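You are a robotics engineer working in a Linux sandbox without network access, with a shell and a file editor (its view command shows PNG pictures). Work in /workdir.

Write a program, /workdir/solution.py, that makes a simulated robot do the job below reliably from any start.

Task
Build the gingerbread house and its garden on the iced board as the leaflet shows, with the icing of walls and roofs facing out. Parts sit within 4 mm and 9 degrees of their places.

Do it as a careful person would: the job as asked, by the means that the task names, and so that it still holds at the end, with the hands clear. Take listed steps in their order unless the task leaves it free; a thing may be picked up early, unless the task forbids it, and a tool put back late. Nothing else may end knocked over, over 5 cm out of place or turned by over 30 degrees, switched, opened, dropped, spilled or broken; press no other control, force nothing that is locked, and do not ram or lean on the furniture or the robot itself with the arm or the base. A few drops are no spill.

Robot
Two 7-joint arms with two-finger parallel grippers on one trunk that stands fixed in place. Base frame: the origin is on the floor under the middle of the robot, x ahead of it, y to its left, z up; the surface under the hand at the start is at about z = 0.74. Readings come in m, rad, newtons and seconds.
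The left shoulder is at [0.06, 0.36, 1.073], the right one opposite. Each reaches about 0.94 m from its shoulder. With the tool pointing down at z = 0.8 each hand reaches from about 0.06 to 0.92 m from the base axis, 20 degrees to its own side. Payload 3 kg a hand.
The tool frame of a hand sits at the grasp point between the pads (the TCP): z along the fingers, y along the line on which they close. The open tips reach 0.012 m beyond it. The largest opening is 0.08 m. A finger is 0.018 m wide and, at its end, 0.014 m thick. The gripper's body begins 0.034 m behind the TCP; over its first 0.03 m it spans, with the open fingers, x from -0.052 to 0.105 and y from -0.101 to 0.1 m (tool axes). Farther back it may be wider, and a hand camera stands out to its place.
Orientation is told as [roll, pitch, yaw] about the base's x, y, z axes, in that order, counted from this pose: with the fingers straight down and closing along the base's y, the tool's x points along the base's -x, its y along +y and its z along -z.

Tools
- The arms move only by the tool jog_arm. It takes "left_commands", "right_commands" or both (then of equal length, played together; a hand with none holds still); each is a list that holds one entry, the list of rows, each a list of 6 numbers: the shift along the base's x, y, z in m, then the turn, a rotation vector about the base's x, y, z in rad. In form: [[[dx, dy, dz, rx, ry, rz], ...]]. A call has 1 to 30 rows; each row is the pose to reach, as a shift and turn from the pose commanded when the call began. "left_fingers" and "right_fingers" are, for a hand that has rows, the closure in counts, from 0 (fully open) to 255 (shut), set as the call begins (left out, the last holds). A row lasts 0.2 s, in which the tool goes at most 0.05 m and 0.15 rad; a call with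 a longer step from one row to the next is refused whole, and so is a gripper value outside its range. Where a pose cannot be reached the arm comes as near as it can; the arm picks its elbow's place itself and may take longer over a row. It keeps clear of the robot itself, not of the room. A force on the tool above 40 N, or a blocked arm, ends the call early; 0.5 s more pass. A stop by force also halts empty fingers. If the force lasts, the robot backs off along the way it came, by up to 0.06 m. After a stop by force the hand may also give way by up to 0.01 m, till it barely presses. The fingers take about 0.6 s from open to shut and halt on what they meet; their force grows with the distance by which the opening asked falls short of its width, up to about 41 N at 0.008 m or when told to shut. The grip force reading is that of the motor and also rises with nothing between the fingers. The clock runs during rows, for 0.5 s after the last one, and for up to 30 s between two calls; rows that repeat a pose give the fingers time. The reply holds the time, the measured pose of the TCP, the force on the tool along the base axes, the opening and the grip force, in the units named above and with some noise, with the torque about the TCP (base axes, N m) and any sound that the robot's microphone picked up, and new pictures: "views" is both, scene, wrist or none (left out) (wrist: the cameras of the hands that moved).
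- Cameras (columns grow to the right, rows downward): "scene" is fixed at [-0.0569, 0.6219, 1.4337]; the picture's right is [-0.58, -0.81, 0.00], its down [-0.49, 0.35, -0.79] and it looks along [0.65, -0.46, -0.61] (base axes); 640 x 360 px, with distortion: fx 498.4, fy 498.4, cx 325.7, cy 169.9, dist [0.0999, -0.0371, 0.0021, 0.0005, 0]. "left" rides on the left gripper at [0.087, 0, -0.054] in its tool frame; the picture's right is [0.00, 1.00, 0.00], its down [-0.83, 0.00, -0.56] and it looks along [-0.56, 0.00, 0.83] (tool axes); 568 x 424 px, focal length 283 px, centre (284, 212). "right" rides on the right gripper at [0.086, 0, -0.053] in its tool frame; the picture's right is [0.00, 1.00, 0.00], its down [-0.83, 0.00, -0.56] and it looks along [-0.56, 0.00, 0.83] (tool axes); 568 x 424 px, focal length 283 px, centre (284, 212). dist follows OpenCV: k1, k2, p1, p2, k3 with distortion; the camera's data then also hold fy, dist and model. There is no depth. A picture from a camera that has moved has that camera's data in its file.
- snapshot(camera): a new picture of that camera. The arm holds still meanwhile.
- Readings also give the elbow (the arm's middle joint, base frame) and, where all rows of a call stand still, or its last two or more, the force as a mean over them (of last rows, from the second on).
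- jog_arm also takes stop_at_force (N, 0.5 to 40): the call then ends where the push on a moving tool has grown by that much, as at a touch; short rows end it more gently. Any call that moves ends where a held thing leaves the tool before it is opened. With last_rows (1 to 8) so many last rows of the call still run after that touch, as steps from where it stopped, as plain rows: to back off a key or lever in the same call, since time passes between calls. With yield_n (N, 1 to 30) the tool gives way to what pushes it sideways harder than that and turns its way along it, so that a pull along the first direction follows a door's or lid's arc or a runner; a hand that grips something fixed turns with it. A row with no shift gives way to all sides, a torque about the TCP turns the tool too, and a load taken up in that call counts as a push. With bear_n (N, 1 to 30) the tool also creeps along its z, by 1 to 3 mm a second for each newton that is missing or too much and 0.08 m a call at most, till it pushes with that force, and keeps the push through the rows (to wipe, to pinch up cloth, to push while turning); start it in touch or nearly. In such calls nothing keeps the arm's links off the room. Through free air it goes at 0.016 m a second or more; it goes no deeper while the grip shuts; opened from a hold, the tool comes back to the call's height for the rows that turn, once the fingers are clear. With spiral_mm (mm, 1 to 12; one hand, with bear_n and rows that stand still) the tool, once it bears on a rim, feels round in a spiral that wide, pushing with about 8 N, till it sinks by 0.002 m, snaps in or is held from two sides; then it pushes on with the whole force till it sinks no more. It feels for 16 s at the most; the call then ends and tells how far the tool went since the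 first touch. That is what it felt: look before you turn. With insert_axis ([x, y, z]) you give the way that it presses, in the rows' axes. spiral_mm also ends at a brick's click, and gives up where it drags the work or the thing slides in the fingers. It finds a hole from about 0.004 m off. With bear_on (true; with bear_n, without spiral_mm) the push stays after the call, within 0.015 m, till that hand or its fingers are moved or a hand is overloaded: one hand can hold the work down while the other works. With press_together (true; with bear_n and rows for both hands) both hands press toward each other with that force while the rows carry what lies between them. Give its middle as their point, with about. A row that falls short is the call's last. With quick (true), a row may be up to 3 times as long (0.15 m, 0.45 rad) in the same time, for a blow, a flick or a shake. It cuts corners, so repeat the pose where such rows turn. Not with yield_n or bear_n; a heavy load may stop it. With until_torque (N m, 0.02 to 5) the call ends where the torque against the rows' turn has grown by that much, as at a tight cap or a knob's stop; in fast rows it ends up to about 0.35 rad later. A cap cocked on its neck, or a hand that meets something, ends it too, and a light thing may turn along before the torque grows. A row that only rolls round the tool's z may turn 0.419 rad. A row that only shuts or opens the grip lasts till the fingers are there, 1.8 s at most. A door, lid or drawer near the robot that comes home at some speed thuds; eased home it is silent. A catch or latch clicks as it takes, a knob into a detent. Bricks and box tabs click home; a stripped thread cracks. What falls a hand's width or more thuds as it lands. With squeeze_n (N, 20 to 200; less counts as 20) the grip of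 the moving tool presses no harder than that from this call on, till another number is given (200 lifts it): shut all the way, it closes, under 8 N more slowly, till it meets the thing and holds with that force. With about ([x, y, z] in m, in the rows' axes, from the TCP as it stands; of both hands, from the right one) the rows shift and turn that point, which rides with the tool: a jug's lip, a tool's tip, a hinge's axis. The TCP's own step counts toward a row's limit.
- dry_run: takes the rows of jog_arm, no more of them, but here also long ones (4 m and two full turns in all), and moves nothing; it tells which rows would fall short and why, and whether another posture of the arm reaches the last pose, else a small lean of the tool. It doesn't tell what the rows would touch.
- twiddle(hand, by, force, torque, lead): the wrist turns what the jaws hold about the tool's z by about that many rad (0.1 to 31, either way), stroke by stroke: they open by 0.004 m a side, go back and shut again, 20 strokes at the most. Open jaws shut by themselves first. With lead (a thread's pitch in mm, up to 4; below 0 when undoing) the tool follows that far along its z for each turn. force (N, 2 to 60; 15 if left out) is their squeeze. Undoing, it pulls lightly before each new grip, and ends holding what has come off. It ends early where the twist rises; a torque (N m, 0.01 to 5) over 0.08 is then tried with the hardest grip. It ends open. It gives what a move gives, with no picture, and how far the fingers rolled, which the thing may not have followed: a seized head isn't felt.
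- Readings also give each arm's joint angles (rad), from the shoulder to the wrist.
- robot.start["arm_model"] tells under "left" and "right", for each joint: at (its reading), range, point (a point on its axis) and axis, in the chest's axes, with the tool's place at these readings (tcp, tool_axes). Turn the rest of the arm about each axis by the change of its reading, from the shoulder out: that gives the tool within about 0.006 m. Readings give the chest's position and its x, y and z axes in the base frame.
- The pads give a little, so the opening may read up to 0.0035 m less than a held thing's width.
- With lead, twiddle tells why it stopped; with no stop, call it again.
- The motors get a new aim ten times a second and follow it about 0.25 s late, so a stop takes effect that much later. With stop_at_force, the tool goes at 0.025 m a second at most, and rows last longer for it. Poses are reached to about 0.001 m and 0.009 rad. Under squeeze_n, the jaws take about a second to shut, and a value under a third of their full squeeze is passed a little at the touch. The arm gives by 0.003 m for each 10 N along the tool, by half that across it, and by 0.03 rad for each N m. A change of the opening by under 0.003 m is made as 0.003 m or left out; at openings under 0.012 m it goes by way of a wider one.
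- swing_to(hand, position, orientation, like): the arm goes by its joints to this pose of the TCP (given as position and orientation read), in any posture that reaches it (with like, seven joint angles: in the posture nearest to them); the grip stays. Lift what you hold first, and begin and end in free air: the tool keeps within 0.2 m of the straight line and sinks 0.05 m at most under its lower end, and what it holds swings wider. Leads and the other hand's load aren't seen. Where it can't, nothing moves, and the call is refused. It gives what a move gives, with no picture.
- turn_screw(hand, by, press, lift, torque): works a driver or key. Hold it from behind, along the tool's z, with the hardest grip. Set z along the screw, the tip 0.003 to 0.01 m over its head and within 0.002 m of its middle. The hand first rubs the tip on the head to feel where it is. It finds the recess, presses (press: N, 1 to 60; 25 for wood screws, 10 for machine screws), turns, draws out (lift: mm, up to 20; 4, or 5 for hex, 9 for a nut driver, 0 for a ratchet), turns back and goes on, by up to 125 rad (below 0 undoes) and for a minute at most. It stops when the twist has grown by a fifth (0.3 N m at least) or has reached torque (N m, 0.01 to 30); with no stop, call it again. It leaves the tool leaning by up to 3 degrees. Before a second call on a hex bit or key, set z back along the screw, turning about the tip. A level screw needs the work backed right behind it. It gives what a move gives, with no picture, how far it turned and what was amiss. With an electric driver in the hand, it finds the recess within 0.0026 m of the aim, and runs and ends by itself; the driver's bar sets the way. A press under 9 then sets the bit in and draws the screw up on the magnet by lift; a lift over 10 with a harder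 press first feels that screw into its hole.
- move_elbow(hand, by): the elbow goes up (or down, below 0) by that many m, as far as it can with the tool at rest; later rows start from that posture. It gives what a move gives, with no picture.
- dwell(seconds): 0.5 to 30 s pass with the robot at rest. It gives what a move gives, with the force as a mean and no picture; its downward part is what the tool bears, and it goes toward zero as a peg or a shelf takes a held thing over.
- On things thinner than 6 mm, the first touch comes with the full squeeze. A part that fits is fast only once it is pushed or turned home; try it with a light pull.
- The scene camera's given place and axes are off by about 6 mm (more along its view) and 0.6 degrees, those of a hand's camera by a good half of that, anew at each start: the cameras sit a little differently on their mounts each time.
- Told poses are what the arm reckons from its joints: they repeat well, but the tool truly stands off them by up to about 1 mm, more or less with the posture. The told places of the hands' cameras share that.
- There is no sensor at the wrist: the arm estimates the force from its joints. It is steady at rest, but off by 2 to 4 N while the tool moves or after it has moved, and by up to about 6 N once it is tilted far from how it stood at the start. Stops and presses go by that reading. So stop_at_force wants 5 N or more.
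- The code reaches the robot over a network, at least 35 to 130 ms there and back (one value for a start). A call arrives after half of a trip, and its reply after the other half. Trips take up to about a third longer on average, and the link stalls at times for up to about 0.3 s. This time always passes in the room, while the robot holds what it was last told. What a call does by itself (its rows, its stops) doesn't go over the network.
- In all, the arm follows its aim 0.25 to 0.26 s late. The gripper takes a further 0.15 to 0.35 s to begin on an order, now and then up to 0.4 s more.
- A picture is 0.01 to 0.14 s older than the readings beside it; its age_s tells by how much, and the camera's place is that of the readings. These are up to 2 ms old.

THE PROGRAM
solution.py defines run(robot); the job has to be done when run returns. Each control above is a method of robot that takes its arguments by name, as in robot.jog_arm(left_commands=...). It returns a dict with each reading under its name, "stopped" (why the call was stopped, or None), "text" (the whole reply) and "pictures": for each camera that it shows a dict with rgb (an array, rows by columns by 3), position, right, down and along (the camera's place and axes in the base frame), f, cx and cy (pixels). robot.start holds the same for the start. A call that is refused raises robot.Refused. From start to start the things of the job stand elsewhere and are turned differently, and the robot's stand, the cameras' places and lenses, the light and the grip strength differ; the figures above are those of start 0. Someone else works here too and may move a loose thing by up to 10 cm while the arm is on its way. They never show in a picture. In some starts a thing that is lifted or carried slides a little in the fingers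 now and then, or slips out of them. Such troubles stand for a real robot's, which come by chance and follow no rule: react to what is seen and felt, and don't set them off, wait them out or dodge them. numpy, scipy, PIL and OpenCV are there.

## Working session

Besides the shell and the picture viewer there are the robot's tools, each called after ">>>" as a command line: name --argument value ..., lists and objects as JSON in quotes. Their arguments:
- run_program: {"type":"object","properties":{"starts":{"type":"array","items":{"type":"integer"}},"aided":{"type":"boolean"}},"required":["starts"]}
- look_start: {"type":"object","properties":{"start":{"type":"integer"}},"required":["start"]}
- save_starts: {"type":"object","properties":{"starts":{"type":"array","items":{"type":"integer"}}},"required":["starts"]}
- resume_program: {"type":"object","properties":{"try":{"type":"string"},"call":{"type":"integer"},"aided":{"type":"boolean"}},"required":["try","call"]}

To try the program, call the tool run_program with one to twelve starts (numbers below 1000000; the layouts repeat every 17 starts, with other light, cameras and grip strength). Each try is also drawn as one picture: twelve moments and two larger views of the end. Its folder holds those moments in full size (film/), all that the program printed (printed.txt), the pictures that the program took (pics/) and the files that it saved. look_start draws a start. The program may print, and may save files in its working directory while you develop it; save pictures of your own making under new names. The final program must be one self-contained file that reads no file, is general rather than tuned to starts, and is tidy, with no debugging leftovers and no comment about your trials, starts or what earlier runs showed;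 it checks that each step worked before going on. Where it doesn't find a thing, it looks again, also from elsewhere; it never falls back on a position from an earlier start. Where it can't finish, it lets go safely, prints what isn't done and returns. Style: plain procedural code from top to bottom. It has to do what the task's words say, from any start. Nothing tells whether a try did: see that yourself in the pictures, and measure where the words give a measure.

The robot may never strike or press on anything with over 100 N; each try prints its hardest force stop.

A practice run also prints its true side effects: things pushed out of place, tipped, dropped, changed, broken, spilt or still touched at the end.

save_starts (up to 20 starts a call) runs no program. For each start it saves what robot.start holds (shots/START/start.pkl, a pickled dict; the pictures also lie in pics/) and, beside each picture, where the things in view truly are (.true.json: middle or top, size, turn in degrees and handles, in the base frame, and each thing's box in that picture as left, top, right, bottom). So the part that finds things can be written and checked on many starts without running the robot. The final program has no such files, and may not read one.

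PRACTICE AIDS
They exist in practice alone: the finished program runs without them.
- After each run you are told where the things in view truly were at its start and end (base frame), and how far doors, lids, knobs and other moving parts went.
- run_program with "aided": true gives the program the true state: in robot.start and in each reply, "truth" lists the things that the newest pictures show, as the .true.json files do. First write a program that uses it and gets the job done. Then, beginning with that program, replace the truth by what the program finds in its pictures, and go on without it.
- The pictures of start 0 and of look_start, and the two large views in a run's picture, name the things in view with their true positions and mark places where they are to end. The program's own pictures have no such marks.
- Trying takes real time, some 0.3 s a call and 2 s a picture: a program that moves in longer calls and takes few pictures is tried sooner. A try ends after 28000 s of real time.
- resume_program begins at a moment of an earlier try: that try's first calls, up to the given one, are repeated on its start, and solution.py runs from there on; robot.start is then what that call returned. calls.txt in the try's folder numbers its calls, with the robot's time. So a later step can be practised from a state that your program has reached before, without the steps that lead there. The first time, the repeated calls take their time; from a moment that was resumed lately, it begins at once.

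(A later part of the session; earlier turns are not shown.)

```bash
cd /workdir && wc -l src/*.py && cat src/a_geometry.py src/b_kit.py
```

```text
   265 src/a_geometry.py
   159 src/b_kit.py
   213 src/c_vision.py
   320 src/d_arm.py
   174 src/e_board.py
   247 src/f_search.py
   275 src/g_plan.py
   132 src/h_track.py
   205 src/i_work.py
   111 src/z_main.py
  2101 total
"""Builds the gingerbread house and its garden with two arms and their hand cameras.

The program keeps a model of the table top: every part is a set of prisms with a pose. Poses come from
fitting the parts' outlines to the pictures. Grips and paths are chosen in that model, for reach and
clearance, and every move of a part is checked in new pictures. A part that has fallen is looked for,
taken up as it lies and, where needed, passed from hand to hand.

Lengths are in metres, but the tables of shapes are in millimetres. A pose is a 4 x 4 matrix.
"""
from types import SimpleNamespace

import cv2
import numpy as np
from scipy.spatial.transform import Rotation

MM = 0.001
DEG = np.pi / 180
HANDS = ("left", "right")
OTHER = {"left": "right", "right": "left"}
SIDE = {"left": 1, "right": -1}
UP = np.array([0.0, 0.0, 1.0])


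class Trouble(Exception):
    """A step did not go as planned."""


# ---------------------------------------------------------------------------------------------------
# Poses
# ---------------------------------------------------------------------------------------------------

def frame(rotation=None, position=(0, 0, 0)):
    pose = np.eye(4)
    if rotation is not None:
        pose[:3, :3] = rotation
    pose[:3, 3] = position
    return pose


def shift(x=0.0, y=0.0, z=0.0):
    return frame(None, (x, y, z))


def turn(x=0.0, y=0.0, z=0.0):
    """The pose that turns by this rotation vector."""
    return frame(Rotation.from_rotvec([x, y, z]).as_matrix())


def inverse(pose):
    out = np.zeros_like(pose)
    out[..., :3, :3] = np.swapaxes(pose[..., :3, :3], -1, -2)
    out[..., :3, 3] = -np.einsum("...ji,...j->...i", pose[..., :3, :3], pose[..., :3, 3])
    out[..., 3, 3] = 1
    return out


def carry(pose, points):
    """Points given in the frame of the pose, in the frame that the pose is given in."""
    return points @ pose[:3, :3].T + pose[:3, 3]


def unit(vectors):
    return vectors / np.maximum(np.linalg.norm(vectors, axis=-1, keepdims=True), 1e-12)


def shifted(poses, offset):
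    """The poses, moved by an offset in the frame that they are given in."""
    out = np.array(poses)
    out[..., :3, 3] += offset
    return out


def rotation_vector(pose):
    return Rotation.from_matrix(pose[..., :3, :3]).as_rotvec()


def heading_of(pose):
    return np.arctan2(pose[1, 0], pose[0, 0])


def from_twist(twist):
    return frame(Rotation.from_rotvec(twist[3:]).as_matrix(), twist[:3])


def to_twist(pose):
    return np.r_[pose[:3, 3], rotation_vector(pose)]


def gap_between(a, b):
    """Distance and angle between two poses."""
    return np.linalg.norm(a[:3, 3] - b[:3, 3]), np.linalg.norm(rotation_vector(inverse(a) @ b))


# ---------------------------------------------------------------------------------------------------
# Solids and shapes
# ---------------------------------------------------------------------------------------------------

GRID = 0.25 * MM
LYING = turn(x=90 * DEG)          # places a prism so that its y runs upward


def rectangle(x0, x1, z0, z1):
    return [(x0, z0), (x1, z0), (x1, z1), (x0, z1)]


def polygon(radius, corners, x=0.0, z=0.0):
    angles = (np.arange(corners) + 0.5) * 2 * np.pi / corners
    return list(zip(x + radius * np.cos(angles), z + radius * np.sin(angles)))


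def mirrored(half):
    """A whole outline from its right half."""
    return half + [(-x, z) for x, z in half[::-1] if x != 0]


def prism(rings, y0, y1, colour="", place=np.eye(4), taper=1.0):
    """An outline in x and z (further rings are holes), drawn out from y0 to y1, where it is scaled by taper."""
    rings = [np.array(ring, float) * MM for ring in rings]
    for i, ring in enumerate(rings):
        following = np.roll(ring, -1, 0)
        if (np.sum(ring[:, 0] * following[:, 1] - ring[:, 1] * following[:, 0]) > 0) != (i == 0):
            rings[i] = ring[::-1]
    low, high = rings[0].min(0), rings[0].max(0)
    cell = max(GRID, (high - low).max() / 1200)
    corner = low - 16 * cell
    size = np.ceil((high - low) / cell).astype(int) + 33
    filled = np.zeros(size[::-1], np.uint8)
    cv2.fillPoly(filled, [np.round((ring - corner) / cell * 16).astype(np.int32) for ring in rings], 1, shift=4)
    field = cv2.distanceTransform(1 - filled, cv2.DIST_L2, 5) - cv2.distanceTransform(filled, cv2.DIST_L2, 5)
    return dict(rings=rings, place=place, taper=taper, colour=colour, corner=corner, cell=cell,
                field=(field + filled) * cell,
                low=np.array([low[0], y0 * MM, low[1]]), high=np.array([high[0], y1 * MM, high[1]]))


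def block(x0, x1, y0, y1, z0, z1, colour=""):
    return prism([rectangle(x0, x1, z0, z1)], y0, y1, colour)


def outline_distance(solid, points):
    """Signed distance of points in the prism's own frame from its outline, in x and z."""
    along = np.clip((points[..., 1] - solid["low"][1]) / (solid["high"][1] - solid["low"][1]), 0, 1)
    scale = 1 + (solid["taper"] - 1) * along
    cells = (points[..., ::2] / scale[..., None] - solid["corner"]) / solid["cell"]
    inside = np.clip(cells, 0, np.array(solid["field"].shape[::-1]) - 1)
    index = np.rint(inside).astype(int)
    beyond = np.hypot(cells[..., 0] - inside[..., 0], cells[..., 1] - inside[..., 1]) * solid["cell"]
    return (solid["field"][index[..., 1], index[..., 0]] + beyond) * scale


def distance_from(shape, pose, points):
    """Signed distance of points from a shape at a pose."""
    nearest = np.full(points.shape[:-1], np.inf)
    for solid in shape["solids"]:
        local = carry(inverse(pose @ solid["place"]), points)
        flat = outline_distance(solid, local)
        deep = np.maximum(solid["low"][1] - local[..., 1], local[..., 1] - solid["high"][1])
        nearest = np.minimum(nearest, np.minimum(np.maximum(flat, deep), 0)
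                             + np.hypot(np.maximum(flat, 0), np.maximum(deep, 0)))
    return nearest


def hides(shape, pose, eye, points, short=0.0):
    """Which points the shape hides from the eye. The last stretch of each ray, short long, is left out."""
    hidden = np.zeros(len(points), bool)
    for solid in shape["solids"]:
        to_local = inverse(pose @ solid["place"])
        start = carry(to_local, eye)
        rays = carry(to_local, points) - start
        rays[np.abs(rays) < 1e-9] = 1e-9
        a, b = (solid["low"] - start) / rays, (solid["high"] - start) / rays
        enter = np.maximum(np.minimum(a, b).max(1), 0)
        leave = np.minimum(np.maximum(a, b).min(1), 1 - short / np.linalg.norm(rays, axis=1))
        through = np.flatnonzero((enter < leave) & ~hidden)
        if len(through):
            steps = enter[through, None] + (leave - enter)[through, None] * np.linspace(0.01, 0.99, 28)
            probes = start + rays[through, None] * steps[..., None]
            hidden[through] = (outline_distance(solid, probes) < -0.1 * MM).any(1)
    return hidden


def prism_edges(solid, spacing):
    """Points along a prism's edges, each with the edge's direction and the normals of its two faces."""
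    rows = []
    axis = np.array([0.0, 1.0, 0.0])
    for ring in solid["rings"]:
        near = np.c_[ring[:, 0], np.full(len(ring), solid["low"][1]), ring[:, 1]]
        far = np.c_[ring[:, 0] * solid["taper"], np.full(len(ring), solid["high"][1]), ring[:, 1] * solid["taper"]]
        normals = unit(np.cross(far - near, np.roll(near, -1, 0) - near))
        for i in range(len(ring)):
            j = (i + 1) % len(ring)
            for a, b, other in ((near[i], near[j], -axis), (far[i], far[j], axis), (near[i], far[i], normals[i - 1])):
                count = max(1, round(np.linalg.norm(b - a) / spacing))
                points = a + (b - a) * ((np.arange(count) + 0.5) / count)[:, None]
                rest = np.r_[unit(b - a), normals[i], other, np.linalg.norm(b - a) / count]
                rows.append(np.c_[points, np.tile(rest, (count, 1))])
    rows = np.vstack(rows)
    rotation = solid["place"][:3, :3].T
    return np.c_[carry(solid["place"], rows[:, :3]), rows[:, 3:6] @ rotation, rows[:, 6:9] @ rotation,
                 rows[:, 9:12] @ rotation, rows[:, 12]]


def prism_faces(solid):
    """A prism's faces, each as its rings of corners, its normal and its colour."""
    def lifted(ring, far):
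        y, scale = (solid["high"][1], solid["taper"]) if far else (solid["low"][1], 1)
        return carry(solid["place"], np.c_[ring[:, 0] * scale, np.full(len(ring), y), ring[:, 1] * scale])

    axis = solid["place"][:3, 1]
    faces = [([lifted(ring, far) for ring in solid["rings"]], axis if far else -axis) for far in (False, True)]
    for ring in solid["rings"]:
        near, far = lifted(ring, False), lifted(ring, True)
        for i in range(len(ring)):
            quad = np.array([near[i - 1], far[i - 1], far[i], near[i]])
            faces.append(([quad], unit(np.cross(quad[1] - quad[0], quad[3] - quad[0]))))
    return [(rings, normal, solid["colour"]) for rings, normal in faces]


def face_points(face, spacing):
    """An even spread of points on a face, each with the face's normal and the area that it stands for."""
    rings, normal, _ = face
    across = unit(rings[0][1] - rings[0][0])
    axes = np.array([across, np.cross(normal, across)])
    flat = [((ring - rings[0][0]) @ axes.T).astype(np.float32) for ring in rings]
    low, size = flat[0].min(0), np.ptp(flat[0], axis=0)
    counts = np.maximum(np.rint(size / spacing), 1)
    grid = np.stack(np.meshgrid(*[(np.arange(n) + 0.5) / n for n in counts]), -1).reshape(-1, 2) * size + low
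    grid = grid[[sum(cv2.pointPolygonTest(ring, tuple(point), False) >= 0 for ring in flat) == 1 for point in grid]]
    return np.c_[rings[0][0] + grid @ axes, np.tile(np.r_[normal, np.prod(size / counts)], (len(grid), 1))]


def make_shape(solids, spacing=1.3 * MM, **extra):
    """A shape: its solids and faces, points on the edges and faces for fitting, and its skin for clearance."""
    edges = [prism_edges(solid, spacing) for solid in solids]
    faces = [face for solid in solids for face in prism_faces(solid)]
    spread = [face_points(face, 4 * spacing) for face in faces]
    corners = np.unique(np.vstack([rings[0] for rings, _, _ in faces]).round(6), axis=0)
    skin = np.vstack([corners, np.vstack(edges)[::3, :3], np.vstack(spread)[:, :3]])
    box = np.array([corners.min(0), corners.max(0)])
    return dict(solids=solids, faces=faces, corners=corners, skin=skin, box=box, middle=box.mean(0),
                radius=np.linalg.norm(corners - box.mean(0), axis=1).max(), edges=np.vstack(edges),
                edge_colours=np.repeat([solid["colour"] for solid in solids], [len(rows) for rows in edges]),
                surface=np.vstack(spread),
                surface_colours=np.repeat([face[2] for face in faces], [len(rows) for rows in spread]), **extra)


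def is_round(shape):
    return len(shape["twins"]) > 2


def box_faces(box):
    """The faces of a box that is given by its lowest and highest corner."""
    faces = []
    for axis in range(3):
        for side in (0, 1):
            picks = np.roll([[side, 0, 0], [side, 0, 1], [side, 1, 1], [side, 1, 0]], axis, 1)
            faces.append(([box[picks, [0, 1, 2]]], np.eye(3)[axis] * (2 * side - 1), ""))
    return faces


def box_distance(boxes, points):
    """Signed distance of each point from the nearest of the boxes."""
    beyond = np.maximum(boxes[:, 0] - points[:, None], points[:, None] - boxes[:, 1])
    return (np.linalg.norm(np.maximum(beyond, 0), axis=2) + np.minimum(beyond.max(2), 0)).min(1)


# ---------------------------------------------------------------------------------------------------
# The kit. A plate's frame lies in the middle of its lower edge: x along it, z up, the icing toward -y.
# The board's frame lies in the middle of its iced top: x toward the house, y toward the tall fir.
# ---------------------------------------------------------------------------------------------------

BOARD_HEIGHT = 22 * MM
SLOT_DEPTH = 8 * MM
HOUSE_X = 40
ABOUT_FACE = turn(z=np.pi)
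DOOR_SLOT = shift(-27.1 * MM, 5 * MM) @ turn(z=35 * DEG)


def board_shape():
    def ring(points):
        return [(x, -y) for x, y in points]

    rounded = [(sx * (98 + 12 * np.cos(a)), sy * (133 + 12 * np.sin(a)))
               for sx, sy in ((1, 1), (-1, 1), (-1, -1), (1, -1))
               for a in np.linspace(0, np.pi / 2, 5)[::sx * sy]]
    door = carry(DOOR_SLOT, np.array([(x, y, 0) for x, y in rectangle(-13.5, 13.5, -4, 4)]) * MM)[:, :2] / MM
    holes = [ring(door)]
    for s in (1, -1):
        holes += [ring(rectangle(HOUSE_X - 59, HOUSE_X + 59, s * 29, s * 37)),
                  ring(rectangle(HOUSE_X - 4, HOUSE_X + 4, s * 92, s * 124)),
                  ring(rectangle(-94, -86, s * 55, s * 131)),
                  polygon(10.6, 8, -58, s * 30), polygon(10.6, 8, -92, s * 30)]
    return make_shape([prism([rounded] + holes, -8, 0, "white", LYING), block(-116, 116, -151, 151, -22, -8)], 2 * MM)


def across(*points):
    """Pinches from the left edge to the right edge at these points (x, z) of the right edge."""
    return [((-x, 0, z), (x, 0, z)) for x, z in points]


def both_sides(*pinches):
    """Pinches in a plate's plane, each from a point (x, z) to another, and their mirror images."""
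    return list({((s * x0, 0, z0), (s * x1, 0, z1)) for x0, z0, x1, z1 in pinches for s in (1, -1)})


def plate(half, pinches, colour="brown", holes=(), twins=()):
    """A plate. Pinches are pairs of points on its rim for the fingers, and twins are poses that serve as well."""
    return make_shape([prism([mirrored(half)] + list(holes), -3, 3, colour)], colour=colour, plate=True,
                      pinches=sorted(pinches), twins=[np.eye(4), *twins])


def arch(radius, z):
    return [(radius * np.sin(a), z + radius * np.cos(a)) for a in np.linspace(0, np.pi / 2, 5)]


def notch(x, z, depth):
    """An 8 mm notch at x in an edge at height z, with its bevelled mouth, walked toward +x."""
    mouth = z + 1.5 * np.sign(depth)
    return [(x - 5.5, z), (x - 4, mouth), (x - 4, z + depth), (x + 4, z + depth), (x + 4, mouth), (x + 5.5, z)]


def gable(foot, holes=(), pinches=()):
    upper = [(47, 0), (47, 41.5), (63.5, 57.8), (59.2, 62.1), (57.2, 61.8), (50.2, 57.3), (4.5, 103), (4, 101),
             (4, 93), (0, 93)]
    return plate(foot + notch(33, 0, 33.5) + upper, both_sides((45.5, -1.5, 59.2, 62.1), *pinches), holes=holes)


def fir_tip(tiers, top, cut):
    return plate([(0, cut)] + notch(0, 0, cut)[3:] + [(15, 0)] + tiers + [top, (0, top[1])],
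                 across(*tiers[1::2]), "green", twins=[ABOUT_FACE])


def fir_foot(tiers, prong, cut):
    raised = [(x, z + 8) for x, z in tiers]
    return plate([(0, 0), (15, 0)] + raised + [prong] + notch(0, prong[1], cut - prong[1])[:2:-1] + [(0, cut)],
                 across((15, 8), *raised[1::2]), "green", twins=[ABOUT_FACE])


def gumdrop(colour):
    return make_shape([prism([polygon(8.6, 20)], 0, 18, colour, LYING), prism([polygon(8.6, 20)], 18, 24.4, colour, LYING, 0.63)],
                      colour=colour, plate=False, pinches=across((8.6, 8), (8.6, 14)),
                      twins=[turn(z=angle * DEG) for angle in range(0, 360, 18)])


def roof():
    knob = [((11 * np.cos(a), -10, 31 + 11 * np.sin(a)), (-11 * np.cos(a), -10, 31 - 11 * np.sin(a)))
            for a in np.arange(0, 180, 30) * DEG]
    return make_shape([block(-62.5, 62.5, -3, 3, 0, 62, "brown"), prism([polygon(11, 20, 0, 31)], -17, -3, "white")],
                      colour="brown", plate=False, pinches=knob + both_sides((0, 0, 0, 62), (25, 0, 25, 62)),
                      twins=[np.eye(4), shift(z=62 * MM) @ turn(y=np.pi)])


def chimney():
    body = prism([mirrored([(0, 9)] + notch(0, 0, 9)[3:] + [(13, 0), (13, 36), (0, 36)])], -11, 11, "brown")
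    pinches = across((13, 10), (13, 22), (13.6, 32)) + [((0, -y, z), (0, y, z)) for y, z in ((11, 16), (11, 24), (11.6, 32))]
    return make_shape([body, block(-13.6, 13.6, -11.6, 11.6, 36, 39.7, "white")], colour="brown", plate=False,
                      pinches=pinches + [((0, 0, 0), (0, 0, 39.7))], twins=[np.eye(4), ABOUT_FACE])


def rack_shape(x0, x1):
    rails = [block(x0, x1, -10, -4, 0, 12, "brown"), block(x0, x1, 4, 10, 0, 12, "brown")]
    return make_shape(rails + [block(x0, x1, -4, 4, 0, 4, "brown")], 2 * MM)


TALL_TIERS = [(15, 14.5), (29, 14.5), (16, 38.5), (24, 38.5), (13, 62.5), (18.5, 62.5)]
SHORT_TIERS = [(15, 10.5), (25, 10.5), (14, 28), (20.7, 28), (11.5, 44.5), (16, 44.5)]
BOARD = board_shape()
LEAFLET = make_shape([block(-210, 210, 0, 3, 0, 297, "any")], 3 * MM)
LEAFLET_LEAN = turn(z=-90 * DEG) @ turn(x=-30 * DEG)
LEAFLET_BOUND = shift(0.13, 0, -BOARD_HEIGHT) @ LEAFLET_LEAN    # the leaflet stands no nearer to the board than this
UNSEEN_HEIGHT = 0.11                                            # nothing else on the table is taller than this
SHAPES = {
    "side wall": plate([(0, 0), (58, 0), (58, 74)] + notch(43, 74, -33.5)[::-1] + [(0, 74)],
                       both_sides((0, 0, 0, 74), (14, 0, 14, 74), (28, 0, 28, 74), (52, 0, 52, 74)),
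                       holes=[rectangle(8, 26, 32, 52.5), rectangle(-26, -8, 32, 52.5)]),
    "door gable": gable(arch(13, 30) + [(13, 0)], pinches=[(13, 18, 47, 18), (13, 8, 47, 8)]),
    "window gable": gable([(0, 0)], [polygon(10.3, 12, 0, 60)]),
    "door": plate([(0, 0), (12.5, 0)] + arch(12.5, 37.2)[::-1],
                  across((12.5, 10), (12.5, 20), (12.5, 32)) + both_sides((0, 0, 0, 49.7)), "red", twins=[ABOUT_FACE]),
    "roof": roof(),
    "ridge": plate([(0, 0)] + notch(43, 0, 8) + [(60, 0), (60, 38), (14.5, 38), (12.5, 33), (0, 33)],
                   both_sides((0, 0, 0, 33), (25, 0, 25, 38), (52, 0, 52, 38)), twins=[ABOUT_FACE]),
    "chimney": chimney(),
    "tall fir foot": fir_foot(TALL_TIERS, (8.5, 87), 43.5),
    "short fir foot": fir_foot(SHORT_TIERS, (8.5, 65), 33),
    "tall fir tip": fir_tip(TALL_TIERS, (2, 92), 37),
    "short fir tip": fir_tip(SHORT_TIERS, (2, 66), 26),
    "red gumdrop": gumdrop("red"),
    "yellow gumdrop": gumdrop("yellow"),
    "fence": plate([(0, 0), (37, 0), (37, 33), (30, 40), (23, 33), (23, 24), (17, 24), (17, 33), (10, 40), (3, 33),
                    (3, 24), (0, 24)], both_sides((10, 0, 10, 40), (30, 0, 30, 40)) + across((37, 12), (37, 24)),
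                   twins=[ABOUT_FACE]),
}


def step(name, kind, place, heading, rise, rests_on=(), lean=0):
    """A step of the leaflet: a part's place on the board, and from how high it has to come straight down."""
    pose = shift(*np.array(place) * MM) @ turn(z=heading * DEG) @ turn(x=lean * DEG)
    return dict(name=name, kind=kind, pose=pose, rise=rise * MM, rests_on=rests_on)


WALLS, GABLES = ("left wall", "right wall"), ("front gable", "rear gable")
STEPS = [
    step("left wall", "side wall", (HOUSE_X, 33, -8), 180, 8),
    step("right wall", "side wall", (HOUSE_X, -33, -8), 0, 8),
    step("rear gable", "window gable", (HOUSE_X + 43, 0, 0), 90, 66, WALLS),
    step("front gable", "door gable", (HOUSE_X - 43, 0, 0), -90, 66, WALLS),
    step("door", "door", (-27.1, 5, -8), 35, 8),
    step("left roof", "roof", (HOUSE_X, 52, 59.8), 180, 8, GABLES, -45),
    step("right roof", "roof", (HOUSE_X, -52, 59.8), 0, 8, GABLES, -45),
    step("ridge", "ridge", (HOUSE_X, 0, 85), 0, 21, GABLES),
    step("chimney", "chimney", (HOUSE_X, 0, 109), 90, 14, ("ridge",)),
    step("tall fir foot", "tall fir foot", (HOUSE_X, 108, -8), -90, 8),
    step("short fir foot", "short fir foot", (HOUSE_X, -108, -8), -90, 8),
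    step("tall fir tip", "tall fir tip", (HOUSE_X, 108, 0), 0, 79, ("tall fir foot",)),
    step("short fir tip", "short fir tip", (HOUSE_X, -108, 0), 0, 57, ("short fir foot",)),
    step("left red gumdrop", "red gumdrop", (-58, 30, -8), 0, 8),
    step("right red gumdrop", "red gumdrop", (-58, -30, -8), 0, 8),
    step("left yellow gumdrop", "yellow gumdrop", (-92, 30, -8), 0, 8),
    step("right yellow gumdrop", "yellow gumdrop", (-92, -30, -8), 0, 8),
    step("left fence", "fence", (-90, 93, -8), -90, 8),
    step("right fence", "fence", (-90, -93, -8), -90, 8),
]
```

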